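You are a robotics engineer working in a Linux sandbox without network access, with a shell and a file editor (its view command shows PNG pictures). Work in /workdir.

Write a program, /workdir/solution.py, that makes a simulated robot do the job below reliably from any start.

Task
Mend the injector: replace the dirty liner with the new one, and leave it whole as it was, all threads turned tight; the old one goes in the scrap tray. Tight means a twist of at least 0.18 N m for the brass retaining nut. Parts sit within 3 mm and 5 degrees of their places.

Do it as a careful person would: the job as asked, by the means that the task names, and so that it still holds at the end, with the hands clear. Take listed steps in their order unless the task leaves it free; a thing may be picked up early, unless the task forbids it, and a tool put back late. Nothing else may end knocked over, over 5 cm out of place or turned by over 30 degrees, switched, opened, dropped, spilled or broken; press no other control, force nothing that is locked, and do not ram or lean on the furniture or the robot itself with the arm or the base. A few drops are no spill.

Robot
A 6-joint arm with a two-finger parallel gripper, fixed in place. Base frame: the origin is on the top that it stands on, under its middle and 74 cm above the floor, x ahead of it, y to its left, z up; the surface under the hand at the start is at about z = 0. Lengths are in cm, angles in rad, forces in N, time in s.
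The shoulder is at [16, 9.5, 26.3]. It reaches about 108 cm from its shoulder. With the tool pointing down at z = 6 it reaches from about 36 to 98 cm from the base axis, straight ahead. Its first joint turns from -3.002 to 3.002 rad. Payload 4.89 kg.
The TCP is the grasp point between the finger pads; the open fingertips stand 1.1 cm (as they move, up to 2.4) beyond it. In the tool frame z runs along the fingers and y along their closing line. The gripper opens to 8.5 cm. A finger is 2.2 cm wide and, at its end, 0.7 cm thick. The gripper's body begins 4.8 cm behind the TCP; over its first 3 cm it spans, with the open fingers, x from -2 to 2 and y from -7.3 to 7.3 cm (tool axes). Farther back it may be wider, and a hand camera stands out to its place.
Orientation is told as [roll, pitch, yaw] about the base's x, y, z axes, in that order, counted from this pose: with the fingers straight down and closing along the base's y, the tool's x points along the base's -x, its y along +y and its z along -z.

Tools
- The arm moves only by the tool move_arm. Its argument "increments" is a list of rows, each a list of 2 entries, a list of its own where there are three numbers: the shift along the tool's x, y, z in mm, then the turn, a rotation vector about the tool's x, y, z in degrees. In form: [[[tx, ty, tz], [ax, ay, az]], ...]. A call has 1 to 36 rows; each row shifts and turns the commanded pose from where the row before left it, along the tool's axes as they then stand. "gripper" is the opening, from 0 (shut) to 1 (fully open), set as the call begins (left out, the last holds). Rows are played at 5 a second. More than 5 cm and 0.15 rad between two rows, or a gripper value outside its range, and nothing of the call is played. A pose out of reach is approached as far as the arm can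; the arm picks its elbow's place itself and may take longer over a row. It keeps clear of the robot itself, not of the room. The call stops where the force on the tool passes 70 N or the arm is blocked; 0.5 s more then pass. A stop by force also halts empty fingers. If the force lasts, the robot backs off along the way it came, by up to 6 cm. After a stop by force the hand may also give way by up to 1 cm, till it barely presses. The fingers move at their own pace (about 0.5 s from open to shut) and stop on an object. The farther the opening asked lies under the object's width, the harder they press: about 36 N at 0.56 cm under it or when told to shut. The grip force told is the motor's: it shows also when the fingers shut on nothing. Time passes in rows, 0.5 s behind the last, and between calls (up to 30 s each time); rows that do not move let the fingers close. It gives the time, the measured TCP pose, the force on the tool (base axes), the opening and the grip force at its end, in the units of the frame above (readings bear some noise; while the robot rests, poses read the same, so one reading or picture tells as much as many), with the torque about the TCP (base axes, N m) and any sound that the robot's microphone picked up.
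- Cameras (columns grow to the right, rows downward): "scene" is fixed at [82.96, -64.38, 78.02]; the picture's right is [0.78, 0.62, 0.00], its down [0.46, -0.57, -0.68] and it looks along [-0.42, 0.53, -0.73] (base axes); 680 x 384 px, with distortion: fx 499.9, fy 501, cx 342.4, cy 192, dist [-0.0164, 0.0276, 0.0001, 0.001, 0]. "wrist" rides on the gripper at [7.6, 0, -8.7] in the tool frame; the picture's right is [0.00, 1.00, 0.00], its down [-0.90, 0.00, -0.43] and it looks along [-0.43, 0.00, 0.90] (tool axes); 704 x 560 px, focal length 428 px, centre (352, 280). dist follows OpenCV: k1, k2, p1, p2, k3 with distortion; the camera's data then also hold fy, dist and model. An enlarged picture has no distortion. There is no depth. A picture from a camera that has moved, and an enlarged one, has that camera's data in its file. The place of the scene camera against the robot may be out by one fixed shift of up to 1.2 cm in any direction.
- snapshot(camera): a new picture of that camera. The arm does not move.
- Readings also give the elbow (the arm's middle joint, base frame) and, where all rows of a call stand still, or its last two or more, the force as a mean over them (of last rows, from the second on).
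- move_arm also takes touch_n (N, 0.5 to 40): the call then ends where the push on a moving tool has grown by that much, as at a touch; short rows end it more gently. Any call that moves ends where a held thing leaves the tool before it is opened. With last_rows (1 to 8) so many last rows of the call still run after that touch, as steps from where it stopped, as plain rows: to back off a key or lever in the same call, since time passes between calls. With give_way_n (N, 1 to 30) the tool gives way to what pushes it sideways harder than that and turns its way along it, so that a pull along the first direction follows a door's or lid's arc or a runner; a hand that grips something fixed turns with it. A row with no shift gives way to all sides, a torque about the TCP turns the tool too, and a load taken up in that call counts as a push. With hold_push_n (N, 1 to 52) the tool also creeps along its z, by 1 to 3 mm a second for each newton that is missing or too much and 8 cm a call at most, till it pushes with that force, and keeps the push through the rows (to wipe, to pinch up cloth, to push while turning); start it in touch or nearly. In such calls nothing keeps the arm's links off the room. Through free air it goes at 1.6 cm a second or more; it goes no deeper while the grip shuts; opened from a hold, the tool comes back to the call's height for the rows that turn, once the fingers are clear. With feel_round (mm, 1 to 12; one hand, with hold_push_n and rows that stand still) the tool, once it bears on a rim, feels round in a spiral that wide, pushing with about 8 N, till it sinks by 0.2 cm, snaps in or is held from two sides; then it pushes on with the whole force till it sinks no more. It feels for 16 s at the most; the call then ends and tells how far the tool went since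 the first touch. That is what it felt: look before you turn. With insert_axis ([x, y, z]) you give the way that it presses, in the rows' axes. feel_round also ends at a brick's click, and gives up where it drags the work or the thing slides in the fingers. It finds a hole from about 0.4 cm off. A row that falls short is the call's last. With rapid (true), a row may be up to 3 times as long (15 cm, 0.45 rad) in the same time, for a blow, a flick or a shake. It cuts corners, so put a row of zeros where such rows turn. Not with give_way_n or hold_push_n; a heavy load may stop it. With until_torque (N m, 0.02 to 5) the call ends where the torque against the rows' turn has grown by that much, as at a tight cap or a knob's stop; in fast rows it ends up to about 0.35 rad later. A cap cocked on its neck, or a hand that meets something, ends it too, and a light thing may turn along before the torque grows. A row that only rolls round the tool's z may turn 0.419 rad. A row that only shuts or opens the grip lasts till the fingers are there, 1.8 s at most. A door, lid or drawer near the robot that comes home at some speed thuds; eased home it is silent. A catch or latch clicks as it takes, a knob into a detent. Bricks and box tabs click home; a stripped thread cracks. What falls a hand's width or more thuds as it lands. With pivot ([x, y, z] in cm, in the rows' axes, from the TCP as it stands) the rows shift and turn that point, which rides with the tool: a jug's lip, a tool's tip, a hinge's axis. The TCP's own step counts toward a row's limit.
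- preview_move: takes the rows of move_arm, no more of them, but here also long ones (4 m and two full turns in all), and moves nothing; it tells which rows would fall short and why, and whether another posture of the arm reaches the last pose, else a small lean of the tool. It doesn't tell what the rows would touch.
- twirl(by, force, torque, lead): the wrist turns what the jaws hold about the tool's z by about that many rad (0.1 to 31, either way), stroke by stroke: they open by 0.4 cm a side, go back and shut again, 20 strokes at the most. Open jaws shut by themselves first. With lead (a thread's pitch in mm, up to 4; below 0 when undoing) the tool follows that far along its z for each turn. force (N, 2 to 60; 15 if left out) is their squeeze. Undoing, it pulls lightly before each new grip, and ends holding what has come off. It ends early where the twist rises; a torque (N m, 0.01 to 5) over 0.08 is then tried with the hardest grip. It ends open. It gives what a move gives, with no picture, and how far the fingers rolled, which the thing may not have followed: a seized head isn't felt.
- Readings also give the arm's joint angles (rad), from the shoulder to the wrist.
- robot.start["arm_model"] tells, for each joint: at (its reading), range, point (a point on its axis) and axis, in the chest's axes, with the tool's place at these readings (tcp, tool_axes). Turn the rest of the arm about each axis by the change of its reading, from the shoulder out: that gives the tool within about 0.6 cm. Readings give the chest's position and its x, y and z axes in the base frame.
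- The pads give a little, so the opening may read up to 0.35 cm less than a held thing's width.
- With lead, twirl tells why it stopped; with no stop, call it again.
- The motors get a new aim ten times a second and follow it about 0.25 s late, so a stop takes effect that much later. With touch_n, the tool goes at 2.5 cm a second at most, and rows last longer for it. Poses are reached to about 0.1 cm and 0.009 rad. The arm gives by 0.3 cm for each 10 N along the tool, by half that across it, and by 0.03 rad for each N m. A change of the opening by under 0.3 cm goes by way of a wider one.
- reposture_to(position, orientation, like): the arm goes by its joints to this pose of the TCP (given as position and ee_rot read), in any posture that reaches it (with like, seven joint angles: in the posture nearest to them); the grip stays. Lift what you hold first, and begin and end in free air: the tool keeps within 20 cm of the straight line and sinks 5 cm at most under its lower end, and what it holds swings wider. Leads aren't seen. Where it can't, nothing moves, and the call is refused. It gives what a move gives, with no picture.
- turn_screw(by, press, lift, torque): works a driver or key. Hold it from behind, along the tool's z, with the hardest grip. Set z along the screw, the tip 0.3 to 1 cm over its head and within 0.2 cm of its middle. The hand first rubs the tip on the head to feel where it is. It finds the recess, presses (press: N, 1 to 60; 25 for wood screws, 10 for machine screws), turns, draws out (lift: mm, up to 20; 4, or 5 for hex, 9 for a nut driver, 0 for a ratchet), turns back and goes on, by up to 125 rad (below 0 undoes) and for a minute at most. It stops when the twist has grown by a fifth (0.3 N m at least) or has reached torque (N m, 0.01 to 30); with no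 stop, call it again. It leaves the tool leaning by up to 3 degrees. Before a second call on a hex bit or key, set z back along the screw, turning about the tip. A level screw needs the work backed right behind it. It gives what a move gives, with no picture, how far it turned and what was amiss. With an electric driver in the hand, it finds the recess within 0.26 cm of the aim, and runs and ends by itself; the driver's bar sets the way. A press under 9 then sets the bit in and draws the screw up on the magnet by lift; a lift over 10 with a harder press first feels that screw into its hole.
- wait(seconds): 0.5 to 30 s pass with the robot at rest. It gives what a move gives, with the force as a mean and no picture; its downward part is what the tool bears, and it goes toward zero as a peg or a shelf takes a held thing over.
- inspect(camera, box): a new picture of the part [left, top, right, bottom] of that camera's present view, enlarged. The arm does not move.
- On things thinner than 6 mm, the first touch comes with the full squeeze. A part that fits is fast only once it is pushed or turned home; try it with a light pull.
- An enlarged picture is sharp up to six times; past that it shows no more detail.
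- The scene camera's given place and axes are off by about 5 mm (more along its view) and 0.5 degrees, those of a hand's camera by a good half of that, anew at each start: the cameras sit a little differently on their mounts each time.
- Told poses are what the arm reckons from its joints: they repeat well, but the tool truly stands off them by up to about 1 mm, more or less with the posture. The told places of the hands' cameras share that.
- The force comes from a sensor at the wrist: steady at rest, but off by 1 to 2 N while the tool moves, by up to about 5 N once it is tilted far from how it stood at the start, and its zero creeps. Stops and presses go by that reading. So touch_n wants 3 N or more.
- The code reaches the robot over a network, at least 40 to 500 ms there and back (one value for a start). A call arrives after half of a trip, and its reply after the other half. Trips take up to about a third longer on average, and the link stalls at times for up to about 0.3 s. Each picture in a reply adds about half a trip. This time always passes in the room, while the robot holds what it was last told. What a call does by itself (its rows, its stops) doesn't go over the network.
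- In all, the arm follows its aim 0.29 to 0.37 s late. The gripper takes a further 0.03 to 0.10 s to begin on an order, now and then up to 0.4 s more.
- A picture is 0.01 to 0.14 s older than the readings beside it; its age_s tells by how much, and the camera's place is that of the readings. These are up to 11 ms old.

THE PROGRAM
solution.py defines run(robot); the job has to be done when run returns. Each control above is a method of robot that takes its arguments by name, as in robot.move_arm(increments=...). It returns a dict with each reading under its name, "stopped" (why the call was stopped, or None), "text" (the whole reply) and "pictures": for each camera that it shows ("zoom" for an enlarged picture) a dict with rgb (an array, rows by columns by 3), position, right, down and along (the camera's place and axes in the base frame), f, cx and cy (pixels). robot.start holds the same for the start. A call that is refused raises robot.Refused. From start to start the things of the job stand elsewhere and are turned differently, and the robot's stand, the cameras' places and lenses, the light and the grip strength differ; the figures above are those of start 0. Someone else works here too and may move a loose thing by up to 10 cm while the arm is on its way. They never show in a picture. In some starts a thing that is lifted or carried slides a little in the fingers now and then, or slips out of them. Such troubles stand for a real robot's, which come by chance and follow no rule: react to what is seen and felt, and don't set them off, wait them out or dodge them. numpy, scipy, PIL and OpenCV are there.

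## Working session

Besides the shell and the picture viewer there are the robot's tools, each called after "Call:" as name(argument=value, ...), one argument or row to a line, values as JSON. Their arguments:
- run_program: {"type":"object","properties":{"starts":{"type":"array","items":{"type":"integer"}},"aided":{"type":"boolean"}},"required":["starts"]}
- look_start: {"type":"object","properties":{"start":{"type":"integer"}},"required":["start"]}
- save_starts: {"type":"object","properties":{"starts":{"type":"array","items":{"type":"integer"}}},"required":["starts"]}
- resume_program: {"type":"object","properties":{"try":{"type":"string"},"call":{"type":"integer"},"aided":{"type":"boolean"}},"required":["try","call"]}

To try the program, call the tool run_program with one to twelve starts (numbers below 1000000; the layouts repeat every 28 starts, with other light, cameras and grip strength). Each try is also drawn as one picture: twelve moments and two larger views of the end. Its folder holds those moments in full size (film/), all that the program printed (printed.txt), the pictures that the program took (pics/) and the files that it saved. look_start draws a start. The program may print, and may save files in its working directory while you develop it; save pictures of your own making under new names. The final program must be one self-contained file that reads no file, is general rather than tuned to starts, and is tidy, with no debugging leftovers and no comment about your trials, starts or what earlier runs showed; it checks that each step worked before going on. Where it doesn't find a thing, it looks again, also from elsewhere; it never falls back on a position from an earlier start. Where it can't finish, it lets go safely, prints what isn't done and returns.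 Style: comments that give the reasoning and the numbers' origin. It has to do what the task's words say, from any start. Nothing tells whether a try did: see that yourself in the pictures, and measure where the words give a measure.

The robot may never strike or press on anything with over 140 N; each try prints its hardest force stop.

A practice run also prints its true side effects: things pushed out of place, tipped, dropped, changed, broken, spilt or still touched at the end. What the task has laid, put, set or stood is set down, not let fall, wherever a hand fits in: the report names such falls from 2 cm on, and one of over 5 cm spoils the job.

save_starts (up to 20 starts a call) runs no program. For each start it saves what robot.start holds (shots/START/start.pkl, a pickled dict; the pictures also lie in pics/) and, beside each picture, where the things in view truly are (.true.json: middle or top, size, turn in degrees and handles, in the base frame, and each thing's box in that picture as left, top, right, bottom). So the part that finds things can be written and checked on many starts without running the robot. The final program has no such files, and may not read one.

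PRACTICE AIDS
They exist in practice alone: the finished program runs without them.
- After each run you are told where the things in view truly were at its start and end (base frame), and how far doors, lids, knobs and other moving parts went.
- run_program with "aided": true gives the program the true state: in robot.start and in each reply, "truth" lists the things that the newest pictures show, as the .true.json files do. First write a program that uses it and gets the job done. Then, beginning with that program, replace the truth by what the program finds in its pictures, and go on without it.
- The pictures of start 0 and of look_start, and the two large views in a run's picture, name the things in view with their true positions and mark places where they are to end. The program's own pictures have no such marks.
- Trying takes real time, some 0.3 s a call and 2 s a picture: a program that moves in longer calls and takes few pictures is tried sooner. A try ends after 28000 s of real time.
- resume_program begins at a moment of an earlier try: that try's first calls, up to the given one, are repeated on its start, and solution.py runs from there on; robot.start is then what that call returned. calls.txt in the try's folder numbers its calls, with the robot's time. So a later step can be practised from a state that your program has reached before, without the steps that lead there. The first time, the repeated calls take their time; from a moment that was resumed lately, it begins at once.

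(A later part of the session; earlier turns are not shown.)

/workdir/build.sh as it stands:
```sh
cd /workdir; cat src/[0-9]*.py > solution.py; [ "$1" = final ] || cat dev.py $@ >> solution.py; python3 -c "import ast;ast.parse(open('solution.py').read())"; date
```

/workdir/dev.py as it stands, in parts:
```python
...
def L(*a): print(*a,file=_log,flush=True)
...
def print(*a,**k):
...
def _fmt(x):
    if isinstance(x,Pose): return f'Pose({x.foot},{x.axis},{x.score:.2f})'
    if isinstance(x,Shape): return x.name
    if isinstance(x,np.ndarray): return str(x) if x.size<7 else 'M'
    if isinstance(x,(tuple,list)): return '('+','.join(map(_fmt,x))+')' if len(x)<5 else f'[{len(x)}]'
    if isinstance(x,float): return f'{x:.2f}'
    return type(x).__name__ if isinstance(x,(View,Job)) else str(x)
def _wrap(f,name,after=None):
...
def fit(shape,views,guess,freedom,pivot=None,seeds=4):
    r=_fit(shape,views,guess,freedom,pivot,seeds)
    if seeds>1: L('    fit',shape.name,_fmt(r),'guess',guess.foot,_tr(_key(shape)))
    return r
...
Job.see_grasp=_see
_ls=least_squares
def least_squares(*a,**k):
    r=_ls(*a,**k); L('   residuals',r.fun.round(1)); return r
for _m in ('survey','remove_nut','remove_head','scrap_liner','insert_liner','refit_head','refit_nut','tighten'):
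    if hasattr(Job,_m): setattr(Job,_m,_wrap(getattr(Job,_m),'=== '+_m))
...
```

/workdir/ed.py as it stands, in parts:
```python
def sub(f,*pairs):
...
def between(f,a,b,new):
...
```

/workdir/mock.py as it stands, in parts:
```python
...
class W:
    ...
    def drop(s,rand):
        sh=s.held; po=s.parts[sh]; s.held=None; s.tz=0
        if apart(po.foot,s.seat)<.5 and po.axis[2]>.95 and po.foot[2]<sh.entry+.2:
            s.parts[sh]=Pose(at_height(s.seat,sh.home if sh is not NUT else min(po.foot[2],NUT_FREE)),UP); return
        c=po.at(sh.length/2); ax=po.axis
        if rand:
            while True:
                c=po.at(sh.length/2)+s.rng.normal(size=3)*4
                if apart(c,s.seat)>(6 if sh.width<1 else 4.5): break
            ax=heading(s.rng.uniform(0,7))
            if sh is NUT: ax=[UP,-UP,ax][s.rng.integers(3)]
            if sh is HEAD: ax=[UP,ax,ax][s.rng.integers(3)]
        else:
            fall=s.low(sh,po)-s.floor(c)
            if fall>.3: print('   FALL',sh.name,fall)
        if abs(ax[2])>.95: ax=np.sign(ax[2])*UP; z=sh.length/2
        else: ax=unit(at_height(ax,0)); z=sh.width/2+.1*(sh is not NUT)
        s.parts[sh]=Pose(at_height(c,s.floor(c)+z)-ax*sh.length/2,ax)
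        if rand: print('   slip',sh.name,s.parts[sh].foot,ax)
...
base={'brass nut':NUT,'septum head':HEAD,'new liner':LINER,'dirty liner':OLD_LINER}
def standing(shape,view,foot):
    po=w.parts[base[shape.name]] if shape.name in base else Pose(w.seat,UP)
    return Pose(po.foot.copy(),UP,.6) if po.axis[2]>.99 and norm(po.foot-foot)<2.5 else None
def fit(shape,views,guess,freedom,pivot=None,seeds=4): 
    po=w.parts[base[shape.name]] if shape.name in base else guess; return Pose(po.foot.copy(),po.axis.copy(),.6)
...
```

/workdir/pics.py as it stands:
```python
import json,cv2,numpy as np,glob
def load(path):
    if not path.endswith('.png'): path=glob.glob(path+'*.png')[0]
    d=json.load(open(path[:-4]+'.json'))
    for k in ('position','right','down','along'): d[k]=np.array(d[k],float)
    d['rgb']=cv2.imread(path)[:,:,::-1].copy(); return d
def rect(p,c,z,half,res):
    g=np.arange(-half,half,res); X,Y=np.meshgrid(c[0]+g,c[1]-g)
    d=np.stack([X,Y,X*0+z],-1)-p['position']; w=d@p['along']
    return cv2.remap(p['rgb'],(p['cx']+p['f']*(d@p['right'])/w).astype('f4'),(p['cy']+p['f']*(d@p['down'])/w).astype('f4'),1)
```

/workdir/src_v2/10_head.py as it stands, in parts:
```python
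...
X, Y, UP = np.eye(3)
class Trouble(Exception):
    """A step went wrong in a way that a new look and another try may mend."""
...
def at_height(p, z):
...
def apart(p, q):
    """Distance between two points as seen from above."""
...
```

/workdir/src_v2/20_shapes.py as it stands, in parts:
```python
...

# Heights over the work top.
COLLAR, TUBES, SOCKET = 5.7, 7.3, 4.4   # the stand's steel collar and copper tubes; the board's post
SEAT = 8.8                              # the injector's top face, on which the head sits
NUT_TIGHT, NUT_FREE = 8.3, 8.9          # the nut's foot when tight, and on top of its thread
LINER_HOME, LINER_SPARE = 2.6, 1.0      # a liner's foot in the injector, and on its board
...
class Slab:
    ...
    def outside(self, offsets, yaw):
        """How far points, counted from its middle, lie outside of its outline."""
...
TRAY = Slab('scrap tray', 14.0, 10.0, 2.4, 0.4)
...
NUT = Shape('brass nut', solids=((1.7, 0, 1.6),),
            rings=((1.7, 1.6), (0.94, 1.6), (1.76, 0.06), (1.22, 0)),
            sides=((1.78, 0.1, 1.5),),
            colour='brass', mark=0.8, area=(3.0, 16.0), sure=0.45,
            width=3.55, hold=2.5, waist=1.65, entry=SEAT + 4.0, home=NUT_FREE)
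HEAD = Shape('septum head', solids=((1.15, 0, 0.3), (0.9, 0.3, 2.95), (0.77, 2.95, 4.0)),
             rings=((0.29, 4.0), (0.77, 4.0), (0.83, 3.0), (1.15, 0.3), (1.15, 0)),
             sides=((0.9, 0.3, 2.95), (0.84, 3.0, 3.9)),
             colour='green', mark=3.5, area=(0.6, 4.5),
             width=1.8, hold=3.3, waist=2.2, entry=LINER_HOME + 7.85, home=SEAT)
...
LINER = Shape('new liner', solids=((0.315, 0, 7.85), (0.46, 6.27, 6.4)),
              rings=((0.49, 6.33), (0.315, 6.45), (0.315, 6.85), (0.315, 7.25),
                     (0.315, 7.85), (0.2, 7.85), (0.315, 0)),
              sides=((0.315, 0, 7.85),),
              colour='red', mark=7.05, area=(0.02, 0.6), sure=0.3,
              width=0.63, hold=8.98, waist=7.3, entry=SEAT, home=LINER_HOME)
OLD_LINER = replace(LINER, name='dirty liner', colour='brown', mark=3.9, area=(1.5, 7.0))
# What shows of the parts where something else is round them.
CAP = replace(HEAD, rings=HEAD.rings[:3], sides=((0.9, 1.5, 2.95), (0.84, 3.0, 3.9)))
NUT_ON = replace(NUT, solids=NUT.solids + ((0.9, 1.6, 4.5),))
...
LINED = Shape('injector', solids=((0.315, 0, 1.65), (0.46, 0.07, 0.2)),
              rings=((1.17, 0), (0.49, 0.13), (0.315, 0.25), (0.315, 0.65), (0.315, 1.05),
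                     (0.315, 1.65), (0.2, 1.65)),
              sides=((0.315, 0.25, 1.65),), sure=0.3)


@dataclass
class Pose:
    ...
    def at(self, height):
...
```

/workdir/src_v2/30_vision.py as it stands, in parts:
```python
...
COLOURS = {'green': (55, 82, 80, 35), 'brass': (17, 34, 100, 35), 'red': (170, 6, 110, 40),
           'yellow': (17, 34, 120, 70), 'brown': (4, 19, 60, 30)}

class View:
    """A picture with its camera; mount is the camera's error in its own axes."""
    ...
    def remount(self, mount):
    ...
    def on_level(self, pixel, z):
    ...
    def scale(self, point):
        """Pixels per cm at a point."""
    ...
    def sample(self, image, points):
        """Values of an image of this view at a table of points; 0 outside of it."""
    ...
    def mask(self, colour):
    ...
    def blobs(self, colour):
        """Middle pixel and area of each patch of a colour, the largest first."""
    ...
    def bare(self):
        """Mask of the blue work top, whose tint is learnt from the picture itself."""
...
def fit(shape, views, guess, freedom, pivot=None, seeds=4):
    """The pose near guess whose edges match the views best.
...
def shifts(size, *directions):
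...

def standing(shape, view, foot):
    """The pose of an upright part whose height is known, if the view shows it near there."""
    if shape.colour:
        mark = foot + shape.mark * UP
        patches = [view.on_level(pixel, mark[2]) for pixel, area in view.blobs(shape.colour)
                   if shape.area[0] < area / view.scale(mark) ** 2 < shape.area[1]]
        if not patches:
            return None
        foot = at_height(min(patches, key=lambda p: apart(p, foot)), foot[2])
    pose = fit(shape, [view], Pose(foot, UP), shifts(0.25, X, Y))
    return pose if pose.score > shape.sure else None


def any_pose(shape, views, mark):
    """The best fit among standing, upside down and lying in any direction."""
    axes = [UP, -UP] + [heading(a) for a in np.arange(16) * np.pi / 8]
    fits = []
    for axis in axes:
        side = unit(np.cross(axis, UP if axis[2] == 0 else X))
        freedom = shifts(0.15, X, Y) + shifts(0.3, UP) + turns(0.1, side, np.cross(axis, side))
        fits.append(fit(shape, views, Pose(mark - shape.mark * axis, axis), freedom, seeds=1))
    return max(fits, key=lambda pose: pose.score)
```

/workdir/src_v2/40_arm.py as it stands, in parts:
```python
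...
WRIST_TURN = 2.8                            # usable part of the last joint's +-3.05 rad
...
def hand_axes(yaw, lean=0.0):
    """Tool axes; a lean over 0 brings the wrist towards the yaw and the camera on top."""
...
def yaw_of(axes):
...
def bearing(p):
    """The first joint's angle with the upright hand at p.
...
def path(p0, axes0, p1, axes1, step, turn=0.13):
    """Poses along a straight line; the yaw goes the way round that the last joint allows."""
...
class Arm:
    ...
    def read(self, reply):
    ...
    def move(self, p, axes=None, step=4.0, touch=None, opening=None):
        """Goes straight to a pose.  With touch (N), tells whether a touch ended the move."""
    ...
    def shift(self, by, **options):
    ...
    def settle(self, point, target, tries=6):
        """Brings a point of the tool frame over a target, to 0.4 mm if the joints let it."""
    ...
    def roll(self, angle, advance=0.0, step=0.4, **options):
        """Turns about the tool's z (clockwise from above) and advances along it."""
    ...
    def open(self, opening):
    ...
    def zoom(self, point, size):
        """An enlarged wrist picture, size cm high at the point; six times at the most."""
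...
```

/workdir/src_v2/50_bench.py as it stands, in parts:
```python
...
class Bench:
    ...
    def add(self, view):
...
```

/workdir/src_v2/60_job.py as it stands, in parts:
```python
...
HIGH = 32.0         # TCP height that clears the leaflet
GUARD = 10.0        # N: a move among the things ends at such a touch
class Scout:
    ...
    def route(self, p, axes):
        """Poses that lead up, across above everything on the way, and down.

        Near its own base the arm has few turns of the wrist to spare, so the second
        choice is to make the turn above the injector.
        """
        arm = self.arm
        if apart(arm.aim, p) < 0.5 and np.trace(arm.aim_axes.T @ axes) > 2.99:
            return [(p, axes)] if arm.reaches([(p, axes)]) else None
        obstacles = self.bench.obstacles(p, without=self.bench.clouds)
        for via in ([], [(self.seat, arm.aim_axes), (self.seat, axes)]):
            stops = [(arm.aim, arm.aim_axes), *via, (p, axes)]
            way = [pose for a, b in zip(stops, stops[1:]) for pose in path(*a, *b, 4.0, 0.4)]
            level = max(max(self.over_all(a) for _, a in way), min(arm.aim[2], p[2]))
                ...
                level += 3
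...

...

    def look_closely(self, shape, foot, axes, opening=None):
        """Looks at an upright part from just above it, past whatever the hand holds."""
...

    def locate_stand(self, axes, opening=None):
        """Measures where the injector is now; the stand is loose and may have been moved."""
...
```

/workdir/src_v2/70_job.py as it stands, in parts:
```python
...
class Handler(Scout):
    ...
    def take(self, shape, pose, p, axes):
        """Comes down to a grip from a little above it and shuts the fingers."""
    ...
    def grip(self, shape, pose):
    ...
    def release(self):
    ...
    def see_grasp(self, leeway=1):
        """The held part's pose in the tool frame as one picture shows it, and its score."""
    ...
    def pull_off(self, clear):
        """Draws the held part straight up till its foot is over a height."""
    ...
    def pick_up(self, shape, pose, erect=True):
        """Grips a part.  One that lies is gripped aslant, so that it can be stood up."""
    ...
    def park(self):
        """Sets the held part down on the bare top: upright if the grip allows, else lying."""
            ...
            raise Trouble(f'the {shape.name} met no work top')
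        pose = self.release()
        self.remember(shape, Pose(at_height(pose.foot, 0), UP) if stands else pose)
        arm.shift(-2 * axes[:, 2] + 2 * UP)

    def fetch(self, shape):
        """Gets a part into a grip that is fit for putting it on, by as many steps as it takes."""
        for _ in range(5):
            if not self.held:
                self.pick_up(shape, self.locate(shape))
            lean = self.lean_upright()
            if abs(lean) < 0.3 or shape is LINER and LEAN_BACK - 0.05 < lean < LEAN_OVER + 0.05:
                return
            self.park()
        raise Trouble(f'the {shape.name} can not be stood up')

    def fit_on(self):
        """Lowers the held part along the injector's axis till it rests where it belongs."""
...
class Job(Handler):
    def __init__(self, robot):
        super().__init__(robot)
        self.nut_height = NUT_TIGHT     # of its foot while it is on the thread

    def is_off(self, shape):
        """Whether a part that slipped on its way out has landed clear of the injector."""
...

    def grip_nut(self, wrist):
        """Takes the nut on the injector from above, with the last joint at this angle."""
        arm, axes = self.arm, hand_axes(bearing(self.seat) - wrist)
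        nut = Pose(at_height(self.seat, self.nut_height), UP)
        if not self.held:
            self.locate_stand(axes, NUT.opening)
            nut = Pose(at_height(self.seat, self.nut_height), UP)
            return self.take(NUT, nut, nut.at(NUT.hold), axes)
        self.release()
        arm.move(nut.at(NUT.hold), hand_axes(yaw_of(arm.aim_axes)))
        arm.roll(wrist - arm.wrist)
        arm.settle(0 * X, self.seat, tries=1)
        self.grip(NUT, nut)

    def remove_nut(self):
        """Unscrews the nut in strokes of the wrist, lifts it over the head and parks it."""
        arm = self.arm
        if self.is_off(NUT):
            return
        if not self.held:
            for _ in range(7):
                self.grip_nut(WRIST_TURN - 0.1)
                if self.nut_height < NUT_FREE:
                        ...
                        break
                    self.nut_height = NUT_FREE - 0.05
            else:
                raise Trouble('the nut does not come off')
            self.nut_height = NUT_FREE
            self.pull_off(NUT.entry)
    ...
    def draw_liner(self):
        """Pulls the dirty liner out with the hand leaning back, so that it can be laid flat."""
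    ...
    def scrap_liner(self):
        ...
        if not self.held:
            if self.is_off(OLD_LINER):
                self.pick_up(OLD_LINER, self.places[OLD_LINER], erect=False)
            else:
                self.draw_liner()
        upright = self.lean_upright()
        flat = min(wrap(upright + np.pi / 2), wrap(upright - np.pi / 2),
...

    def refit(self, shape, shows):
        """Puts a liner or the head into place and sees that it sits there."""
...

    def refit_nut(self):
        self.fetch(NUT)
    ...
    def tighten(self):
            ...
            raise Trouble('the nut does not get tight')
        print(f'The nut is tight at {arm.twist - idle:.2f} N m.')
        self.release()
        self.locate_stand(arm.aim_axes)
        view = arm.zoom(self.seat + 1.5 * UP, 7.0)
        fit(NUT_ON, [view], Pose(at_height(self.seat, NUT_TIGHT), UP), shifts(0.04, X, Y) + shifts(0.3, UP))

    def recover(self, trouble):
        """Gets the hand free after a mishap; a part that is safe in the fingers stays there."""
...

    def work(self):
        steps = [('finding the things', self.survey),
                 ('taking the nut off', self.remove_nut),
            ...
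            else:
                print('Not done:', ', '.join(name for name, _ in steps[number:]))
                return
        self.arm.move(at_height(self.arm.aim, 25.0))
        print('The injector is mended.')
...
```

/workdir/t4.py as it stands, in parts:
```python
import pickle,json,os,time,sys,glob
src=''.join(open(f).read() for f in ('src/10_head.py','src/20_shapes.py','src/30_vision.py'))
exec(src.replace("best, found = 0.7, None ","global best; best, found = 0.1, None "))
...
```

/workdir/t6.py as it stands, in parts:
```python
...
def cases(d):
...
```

```bash
cd /workdir && cat > /tmp/e.py <<'E'
import sys; sys.path.insert(0,'/workdir')
from ed import *
sub('20_shapes.py',
"""             rings=((0.29, 4.0), (0.77, 4.0), (0.83, 3.0), (1.15, 0.3), (1.15, 0)),
             sides=((0.9, 0.3, 2.95), (0.84, 3.0, 3.9)),
             colour='green', mark=3.5,""",
"""             rings=((0.295, 4.0), (0.78, 4.0), (0.84, 3.0), (1.16, 0.3), (1.16, 0)),
             sides=((0.9, 0.3, 2.95), (0.85, 3.0, 3.9)),
             colour='green', mark=3.55,""",
"sides=((0.9, 1.5, 2.95), (0.84, 3.0, 3.9)))","sides=((0.9, 1.5, 2.95), (0.85, 3.0, 3.9)))",
"""              sides=((0.315, 0.25, 1.65),), sure=0.3)
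""","""              sides=((0.315, 0.25, 1.65),), sure=0.3)
RELINED = replace(LINED, colour=LINER.colour, mark=0.85, area=LINER.area)
""",
"""# Heights over the work top.
COLLAR, TUBES, SOCKET = 5.7, 7.3, 4.4   # the stand's steel collar and copper tubes; the board's post
""","""# Heights over the work top.
COLLAR, TUBES = 5.7, 7.3                # the stand's steel collar and copper tubes
SOCKET = 4.4                            # the post in which the new liner stands
""")
between('30_vision.py','def standing(','def any_pose(','''def patch(shape, view, mark):
    """The patch of a part's colour and size that lies nearest to a place, at its height."""
    places = [view.on_level(pixel, mark[2]) for pixel, area in view.blobs(shape.colour)
              if shape.area[0] < area / view.scale(mark) ** 2 < shape.area[1]]
    return min(places, key=lambda place: apart(place, mark), default=None)


def standing(shape, view, foot):
    """The pose of an upright part whose height is known, if the view shows it near there."""
    if shape.colour:
        mark = patch(shape, view, foot + shape.mark * UP)
        if mark is None:
            return None
        foot = mark - shape.mark * UP
    pose = fit(shape, [view], Pose(foot, UP), shifts(0.25, X, Y))
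    return pose if pose.score > shape.sure else None


def mounting(views, marks, error):
    """The camera's mounting error, the cap's foot and the worst miss, from views of the cap.

    The misses are weighed by what is to be expected: the given error for a sighting,
    3 mm and 0.3 degrees for the mounting, and 0.7 mm for the cap's height.
    """
    pixels = [view.pixel(mark) for view, mark in zip(views, marks)]

    def misses(values):
        mark, sights = values[6:], []
        for view, pixel in zip(views, pixels):
            view.remount(values[:6])
            sights.append((view.pixel(mark) - pixel) / view.scale(mark))
        return np.concatenate([np.ravel(sights) / error, values[:3] / 0.3, values[3:6] / 0.005,
                               [(mark[2] - SEAT - CAP.mark) / 0.07]])

    best = least_squares(misses, np.append(np.zeros(6), marks[-1])).x
    return best[:6], at_height(best[6:], SEAT), np.abs(misses(best)).max()


''')
between('60_job.py','        arm = self.arm\n        sightings = []','    def look_closely','''        arm, views, marks = self.arm, [], []
        for turn, z, ahead, aside in ((1, 24, 0, 5), (1, 16.5, 0, 0), (0, 16.5, 4, -2),
                                      (-1, 16.5, 0, 0), (-1, 22, -3, -5), (-1, HIGH, 0, 0)):
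            axes = hand_axes(bearing(self.seat) + turn * np.pi / 2)
            arm.move(at_height(self.seat, z) + axes @ np.array([ahead, aside, 0]), axes)
            views.append(arm.zoom(self.seat + CAP.mark * UP, 4.5))
            marks.append(patch(CAP, views[-1], self.seat + CAP.mark * UP))
            if marks[-1] is None:
                raise Trouble('lost sight of the green cap')
            self.seat = at_height(marks[-1], SEAT)
        # The green patches give it to 0.3 mm, and from there the cap's edges to 0.1 mm.
        _, seat, rough_miss = mounting(views, marks, 0.03)
        marks = [fit(CAP, [view], Pose(seat, UP), shifts(0.06, X, Y, UP)).at(CAP.mark)
                 for view in views]
        mount, seat, miss = mounting(views, marks, 0.01)
        if max(rough_miss, miss) > 6:
            raise Trouble('the views of the cap disagree')
        arm.mount, self.seat = mount, seat

''')
sub('70_job.py',
"""        arm, axes = self.arm, hand_axes(bearing(self.seat) - wrist)
        nut = Pose(at_height(self.seat, self.nut_height), UP)
        if not self.held:
            self.locate_stand(axes, NUT.opening)
            nut = Pose(at_height(self.seat, self.nut_height), UP)
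            return self.take(NUT, nut, nut.at(NUT.hold), axes)
        self.release()
        arm.move(nut.at(NUT.hold), hand_axes(yaw_of(arm.aim_axes)))
        arm.roll(wrist - arm.wrist)
        arm.settle(0 * X, self.seat, tries=1)
        self.grip(NUT, nut)
""","""        arm, axes = self.arm, hand_axes(bearing(self.seat) - wrist)
        if not self.held:
            self.locate_stand(axes, NUT.opening)
        nut = Pose(at_height(self.seat, self.nut_height), UP)
        if self.held:
            self.release()
            arm.move(nut.at(NUT.hold), hand_axes(yaw_of(arm.aim_axes)))
            arm.roll(wrist - arm.wrist)
            arm.settle(0 * X, self.seat, tries=1)
            self.grip(NUT, nut)
        else:
            self.take(NUT, nut, nut.at(NUT.hold), axes)
""",
"""            self.nut_height = NUT_FREE
            self.pull_off(NUT.entry)
""","""            self.nut_height = NUT_FREE
            self.looked = self.see_grasp()
            self.pull_off(NUT.entry)
""",
"""            if self.is_off(OLD_LINER):
                self.pick_up(OLD_LINER, self.places[OLD_LINER], erect=False)
            else:
                self.draw_liner()
""","""            if not self.is_off(OLD_LINER):
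                self.draw_liner()
            elif self.in_tray(self.places[OLD_LINER]):
                return
            else:
                self.lost.add(OLD_LINER)    # a failed grip may roll it
                self.pick_up(OLD_LINER, self.places[OLD_LINER], erect=False)
""",
"""        self.release()
        arm.shift(-4 * axes[:, 2] + 2 * UP)
        arm.zoom(middle, 14.0)
""","""        laid = self.release()
        arm.shift(-4 * axes[:, 2] + 2 * UP)
        mark = at_height(laid.at(OLD_LINER.mark), TRAY.floor + 0.35)
        seen = patch(OLD_LINER, arm.zoom(mark, 14.0), mark)
        if seen is None or TRAY.outside(seen - middle, tray_yaw) > -1.0:
            self.lost.add(OLD_LINER)
            raise Trouble('the dirty liner does not show in the tray')

    def in_tray(self, liner):
        middle, yaw = self.bench.slabs[TRAY]
        return all(TRAY.outside(end - middle, yaw) < 0.3 and end[2] < TRAY.height
                   for end in (liner.foot, liner.at(LINER.length)))
""")
between('70_job.py','    def refit(self','    def refit_nut','''    def sits(self, shows):
        """Whether the injector's top looks as it should with a part in its place."""
        pose = self.look_closely(shows, self.seat, hand_axes(yaw_of(self.arm.aim_axes)))
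        # The camera looks aslant, so a part that stands 0.3 cm too high seems 0.2 cm aside.
        return pose is not None and apart(pose.foot, self.seat) < 0.2

    def refit(self, shape, shows):
        """Puts a liner or the head into place, unless it slipped right into it."""
        if shape in self.lost and self.sits(shows):
            self.lost.discard(shape)
            return
        self.fetch(shape)
        self.fit_on()
        self.release()
        self.lost.add(shape)    # till it is seen to sit
        self.arm.shift(3 * UP)
        if not self.sits(shows):
            raise Trouble(f'the {shape.name} does not sit in its place')
        self.lost.discard(shape)

    def insert_liner(self):
        self.refit(LINER, RELINED)
        self.top = LINED

    def refit_head(self):
        self.refit(HEAD, HEAD)
        self.top = HEAD

''')
sub('70_job.py',"""        print(f'The nut is tight at {arm.twist - idle:.2f} N m.')
        self.release()
        self.locate_stand(arm.aim_axes)
        view = arm.zoom(self.seat + 1.5 * UP, 7.0)
        fit(NUT_ON, [view], Pose(at_height(self.seat, NUT_TIGHT), UP), shifts(0.04, X, Y) + shifts(0.3, UP))
""","""        twist = arm.twist - idle
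        self.release()
        if self.see_nut() > self.nut_at_start + 0.25:
            # A whole turn too high: it has jammed on its thread and has to start anew.
            self.places.pop(NUT)
            self.remove_nut()
            self.refit_nut()
            raise Trouble('the nut jammed before it was down')
        print(f'The nut is tight at {twist:.2f} N m.')
""",
"""    def grip_nut(self, wrist):
""","""    def see_nut(self):
        \"\"\"The height of the nut on the injector, as a look from just above the cap tells it.\"\"\"
        self.locate_stand(hand_axes(bearing(self.seat) - WRIST_TURN + 0.1), NUT.opening)
        view = self.arm.zoom(self.seat + 1.5 * UP, 7.0)
        return fit(NUT_ON, [view], Pose(at_height(self.seat, NUT_TIGHT), UP),
                   shifts(0.04, X, Y) + shifts(0.3, UP)).foot[2]

    def grip_nut(self, wrist):
""",
"""        self.nut_height = NUT_TIGHT     # of its foot while it is on the thread
""","""        self.nut_height = NUT_TIGHT     # of its foot while it is on the thread
        self.nut_at_start = None        # and as the camera saw it before it was undone
""",
"""        if self.is_off(NUT):
            return
        if not self.held:
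            for _ in range(7):
""","""        if not self.held:
            if self.is_off(NUT):
                return
            self.nut_at_start = self.nut_at_start or self.see_nut()
            for _ in range(7):
""",
"""                print('Not done:', ', '.join(name for name, _ in steps[number:]))
                return
""","""                self.give_up()
                print('Not done:', ', '.join(name for name, _ in steps[number:]))
                return
""",
"""    def work(self):
""","""    def give_up(self):
        \"\"\"Sets down what the hand holds and takes the hand out of the way.\"\"\"
        for _ in range(2):
            try:
                if self.held:
                    self.park()
                self.arm.move(at_height(self.arm.aim, HIGH), touch=GUARD)
                return
            except (Trouble, self.robot.Refused) as trouble:
                self.recover(trouble)

    def work(self):
""")
E
python3 /tmp/e.py && cat >> mock.py <<'E'
E
python3 - <<'E'
s=open('/workdir/mock.py').read()
s=s.replace("def any_pose(","def patch(shape,view,mark): return w.parts[base[shape.name]].at(shape.mark)\ndef any_pose(")
s=s.replace("    po=w.parts[base[shape.name]] if shape.name in base else Pose(w.seat,UP)\n","    po=w.parts[base[shape.name]] if shape.name in base else Pose(w.seat,UP)\n    if shape is RELINED and apart(w.parts[LINER].foot,w.seat)>.3: return None\n")
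s=s.replace("Pose(at_height(s.seat,sh.home if sh is not NUT else min(po.foot[2],NUT_FREE)),UP)","Pose(at_height(s.seat,sh.home if sh is not NUT else NUT_TIGHT+min(max(s.turn,0),19.5)/32.5),UP)")
open('/workdir/mock.py','w').write(s)
E
python3 mock.py 0 2 0; cat > t7.py <<'E'
from t6 import *
for d in sorted(glob.glob('runs/014_*')):
    fs=sorted(glob.glob(d+'/pics/*.png'))[2:]; L=open(d+'/log.txt').read().split('\n')
    i=[k for k,l in enumerate(L) if '=== scrap_liner' in l][0]; n=sum(1 for l in L[:i] if re.match(r'  #\d+ (inspect|snapshot)',l))
    v=View(load(fs[n-1])); m=v.on_level(v.centre*0+np.array(v.rgb.shape[1::-1])/2,.75)
    print(d,m,[(v.on_level(p,.75),round(a/v.scale(m)**2,2)) for p,a in v.blobs('brown')[:3]])
    for name,v,foot,score,guess,f in cases(d):
        if name=='injector': print('    ',[round(a/v.scale(foot)**2,2) for p,a in v.blobs('red')[:3]],standing(RELINED,v,foot))
E
python3 t7.py
```

```text
-- 0
The nut is tight at 0.39 N m.
The injector is mended.
   True 146 276
-- 1
The nut is tight at 0.39 N m.
The injector is mended.
   True 146 276
runs/014_start1 [ 25.61 -25.91   0.75] [(array([ 26.34, -25.24,   0.75]), np.float64(2.93)), (array([ 23.92, -28.15,   0.75]), np.float64(1.16)), (array([ 33.06, -27.11,   0.75]), np.float64(0.14))]
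     [] None
     [] None
     [np.float64(0.11)] Pose(foot=array([ 48.87, -28.93,   8.8 ]), axis=array([0., 0., 1.]), score=np.float64(0.6564960553255552))
     [np.float64(0.07)] Pose(foot=array([ 48.9 , -28.96,   8.8 ]), axis=array([0., 0., 1.]), score=np.float64(0.6119059435825038))
runs/014_start13 [ 70.17 -23.77   0.75] [(array([ 68.31, -24.1 ,   0.75]), np.float64(3.27)), (array([ 68.56, -20.61,   0.75]), np.float64(0.77)), (array([ 76.8 , -26.5 ,   0.75]), np.float64(0.11))]
     [] None
     [] None
     [np.float64(0.12)] Pose(foot=array([ 51.07, -20.94,   8.8 ]), axis=array([0., 0., 1.]), score=np.float64(0.5616639828542812))
     [np.float64(0.08)] Pose(foot=array([ 51.08, -20.94,   8.8 ]), axis=array([0., 0., 1.]), score=np.float64(0.5260484457045291))
runs/014_start2 [ 28.95 -30.08   0.75] [(array([ 29.95, -29.99,   0.75]), np.float64(3.01)), (array([ 26.22, -31.77,   0.75]), np.float64(0.83)), (array([ 25.5 , -31.99,   0.75]), np.float64(0.01))]
     [] None
     [] None
     [np.float64(0.11)] Pose(foot=array([ 48.93, -29.05,   8.8 ]), axis=array([0., 0., 1.]), score=np.float64(0.5527165071164454))
     [np.float64(0.06)] Pose(foot=array([ 48.91, -29.04,   8.8 ]), axis=array([0., 0., 1.]), score=np.float64(0.5250044941751519))
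runs/014_start3 [20.63 23.77  0.75] [(array([20.33, 24.91,  0.75]), np.float64(3.17)), (array([23.48, 22.71,  0.75]), np.float64(1.24)), (array([24.5 , 26.49,  0.75]), np.float64(0.96))]
     [] None
     [] None
     [np.float64(0.12)] Pose(foot=array([24. , 44. ,  8.8]), axis=array([0., 0., 1.]), score=np.float64(0.6597865438755207))
     [np.float64(0.08), np.float64(0.0)] Pose(foot=array([24.02, 44.03,  8.8 ]), axis=array([0., 0., 1.]), score=np.float64(0.5563312233424847))
runs/014_start5 [ 30.68 -28.71   0.75] [(array([ 30.6 , -27.84,   0.75]), np.float64(3.21)), (array([ 31.6 , -31.39,   0.75]), np.float64(1.02)), (array([ 25.79, -33.41,   0.75]), np.float64(0.32))]
     [] None
     [] None
     [np.float64(0.12)] Pose(foot=array([ 48.91, -29.01,   8.8 ]), axis=array([0., 0., 1.]), score=np.float64(0.6484701976838042))
     [np.float64(0.08)] Pose(foot=array([ 48.89, -29.02,   8.8 ]), axis=array([0., 0., 1.]), score=np.float64(0.6077993124043051))
runs/014_start6 [ 25.53 -30.82   0.75] [(array([ 25.97, -27.39,   0.75]), np.float64(9.25)), (array([ 29.78, -34.38,   0.75]), np.float64(6.28)), (array([ 25.29, -30.88,   0.75]), np.float64(5.9))]
     [] None
     [] None
     [np.float64(0.12)] Pose(foot=array([ 48.95, -33.85,   8.8 ]), axis=array([0., 0., 1.]), score=np.float64(0.6259211191474777))
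     [np.float64(0.08)] Pose(foot=array([ 48.95, -33.83,   8.8 ]), axis=array([0., 0., 1.]), score=np.float64(0.5397222963620877))
```

```bash
cd /workdir && cat > t8.py <<'E'
from t6 import *
import pickle,os
R=[]
for s in sorted(map(int,os.listdir('shots'))):
    st=pickle.load(open(f'shots/{s}/start.pkl','rb')); v=View(st['pictures']['wrist'])
    b=v.bare()>0; top=np.median(v.rgb[b],0)
    row=[s,*top]
    for c in('yellow','green'):
        m=cv2.erode(v.mask(c),np.ones((3,3)))>0
        if c=='yellow':
            n,lab,stt,_=cv2.connectedComponentsWithStats(m.astype('u1')); m=lab==1+stt[1:,4].argmax() if n>1 and stt[1:,4].max()>3000 else m&False
        col=np.median(v.rgb[m],0) if m.sum()>20 else np.full(3,np.nan)
        row+=list(col)
    R.append(row)
R=np.array(R); top=R[:,1:4]; lt=np.log(top); print('top median',np.median(top,0),'min',top.min(0),'max',top.max(0))
ch=lambda c:np.log(c[:,[0,2]]/c[:,1:2])
print('top chroma sd',ch(top).std(0),ch(top).min(0),ch(top).max(0))
for k,n in((4,'yellow'),(7,'green')):
    c=R[:,k:k+3]; ok=~np.isnan(c[:,0]); print(n,ok.sum(),'sd raw',ch(c[ok]).std(0),'normalised',(ch(c[ok])-ch(top[ok])).std(0), 'bright sd',np.log(c[ok,1]).std(),np.log(c[ok,1]/top[ok,1]).std())
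print(R[6],R[1])
E
python3 t8.py
```

```text
top median [110.  134.5 156. ] min [ 79. 108. 132.] max [136. 165. 196.]
top chroma sd [0.04 0.03] [-0.31  0.1 ] [-0.15  0.21]
yellow 25 sd raw [0.06 0.23] normalised [0.07 0.22] bright sd 0.4397361477692541 0.41548138155204956
green 25 sd raw [0.15 0.08] normalised [0.14 0.08] bright sd 0.275248194195135 0.2552981986607412
[  6. 112. 132. 149. 178. 135.  33.  62. 141.  79.] [  1. 112. 139. 159.  99.  69.  29.  nan  nan  nan]
```

```bash
cd /workdir && cat > t7.py <<'E'
from t6 import *
for d in sorted(glob.glob('runs/014_*')):
    fs=sorted(glob.glob(d+'/pics/*.png'))[2:]; L=open(d+'/log.txt').read().split('\n')
    i=[k for k,l in enumerate(L) if '=== scrap_liner' in l][0]; n=sum(1 for l in L[:i] if re.match(r'  #\d+ (inspect|snapshot)',l))
    v=View(load(fs[n-1])); m=v.on_level(v.centre*0+np.array(v.rgb.shape[1::-1])/2,.75)
    for hi in (13,15,17):
        COLOURS['brown']=(4,hi,60,30)
        print(d[-7:],hi,[float(round(a/v.scale(m)**2,2)) for p,a in v.blobs('brown')[:3]],end=' | ')
    COLOURS['brown']=(4,15,60,30)
    px=v.blobs('brown')[0][0]; c=v.on_level(px,.75); t=time.time(); p=any_pose(OLD_LINER,[v],c)
    hsv=cv2.cvtColor(v.rgb,cv2.COLOR_RGB2HSV); pts=np.array([[p.at(z)+y*np.cross(p.axis,UP) for y in(-.2,0,.2)] for z in np.arange(.2,6,.1)])
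    print(p.foot,p.axis,round(p.score,2),round(time.time()-t,1),np.percentile(v.sample(hsv,pts).reshape(-1,3),[10,50,90],axis=0).T.ravel())
E
python3 t7.py
```

```text
_start1 13 [1.46, 0.11, 0.1] | _start1 15 [2.38, 0.94] | _start1 17 [2.65, 1.04, 0.0] | [ 23.93 -28.13   2.08] [ 0.61  0.74 -0.29] 0.52 1.4 [ 12.   13.   15.   74.  124.  171.   78.9  97.  129.7]
start13 13 [0.62, 0.44, 0.1] | start13 15 [2.64, 0.54] | start13 17 [2.98, 0.67] | [ 68.77 -20.24   1.51] [-0.12 -0.97 -0.21] 0.55 1.4 [ 13.   14.   15.  118.  138.5 166.   86.3 108.  123. ]
_start2 13 [0.1, 0.05, 0.04] | _start2 15 [1.58, 0.44, 0.19] | _start2 17 [2.69, 0.74, 0.01] | [ 30.66 -29.59   4.48] [ 0.01 -0.02 -1.  ] 0.45 1.4 [ 14.   15.   15.   91.3 103.  109.7  78.   80.   86. ]
_start3 13 [1.15, 0.4, 0.17] | _start3 15 [2.43, 1.01, 0.0] | _start3 17 [2.85, 1.13, 0.0] | [23.36 22.75  1.89] [-0.79  0.56 -0.25] 0.51 1.3 [ 11.   14.   15.   63.  149.  171.   69.3  87.  120. ]
_start5 13 [0.84, 0.47, 0.14] | _start5 15 [2.51, 0.74, 0.0] | _start5 17 [2.9, 0.88, 0.0] | [ 31.76 -31.93   0.52] [-0.27  0.96 -0.07] 0.56 1.3 [ 12.   14.   15.  132.  155.  170.   85.3 111.  122. ]
_start6 13 [2.48, 0.82] | _start6 15 [3.1, 1.1, 0.01] | _start6 17 [3.53, 1.23, 0.25] | [ 27.85 -30.89   2.12] [-0.96  0.   -0.27] 0.5 1.2 [ 11.   13.   14.  129.  160.  181.7  80.  101.5 113. ]
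```

```bash
cd /workdir && sed -i "s/'brown': (4, 19, 60, 30)/'brown': (4, 17, 60, 30)/" src/30_vision.py && python3 - <<'E'
s=open('dev.py').read()
s=s.replace("""_ls=least_squares
def least_squares(*a,**k):
    r=_ls(*a,**k); L('   residuals',r.fun.round(1)); return r
""","mounting=_wrap(mounting,'mounting'); Job.see_nut=_wrap(Job.see_nut,'see_nut')\n")
s=s.replace("L('    fit',shape.name,","L('    fit',shape.name,").replace("return str(x) if x.size<7","return str(x) if x.size<7")
open('dev.py','w').write(s)
E
python3 mock.py 1 5 0.01 | tail -20; sh build.sh
```

```text
The nut is tight at 0.39 N m.
The injector is mended.
   True 146 276
-- 3
   slip brass nut [ 55.4  -18.04   1.6 ] [-0. -0. -1.]
While taking the nut off: the part slipped from the fingers.
While putting the head back: the part slipped from the fingers.
   slip brass nut [42.54 -6.92  1.6 ] [-0. -0. -1.]
While putting the nut back: the part slipped from the fingers.
The nut is tight at 0.39 N m.
The injector is mended.
   True 223 427
-- 4
   slip dirty liner [ 38.48 -33.08   0.42] [0.29 0.96 0.  ]
While scrapping the dirty liner: the part slipped from the fingers.
While scrapping the dirty liner: there is no clear way for the hand.
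While scrapping the dirty liner: there is no clear way for the hand.
While scrapping the dirty liner: there is no clear way for the hand.
Not done: scrapping the dirty liner, putting the new liner in, putting the head back, putting the nut back, tightening the nut
   False 96 169
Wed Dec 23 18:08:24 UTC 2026
```

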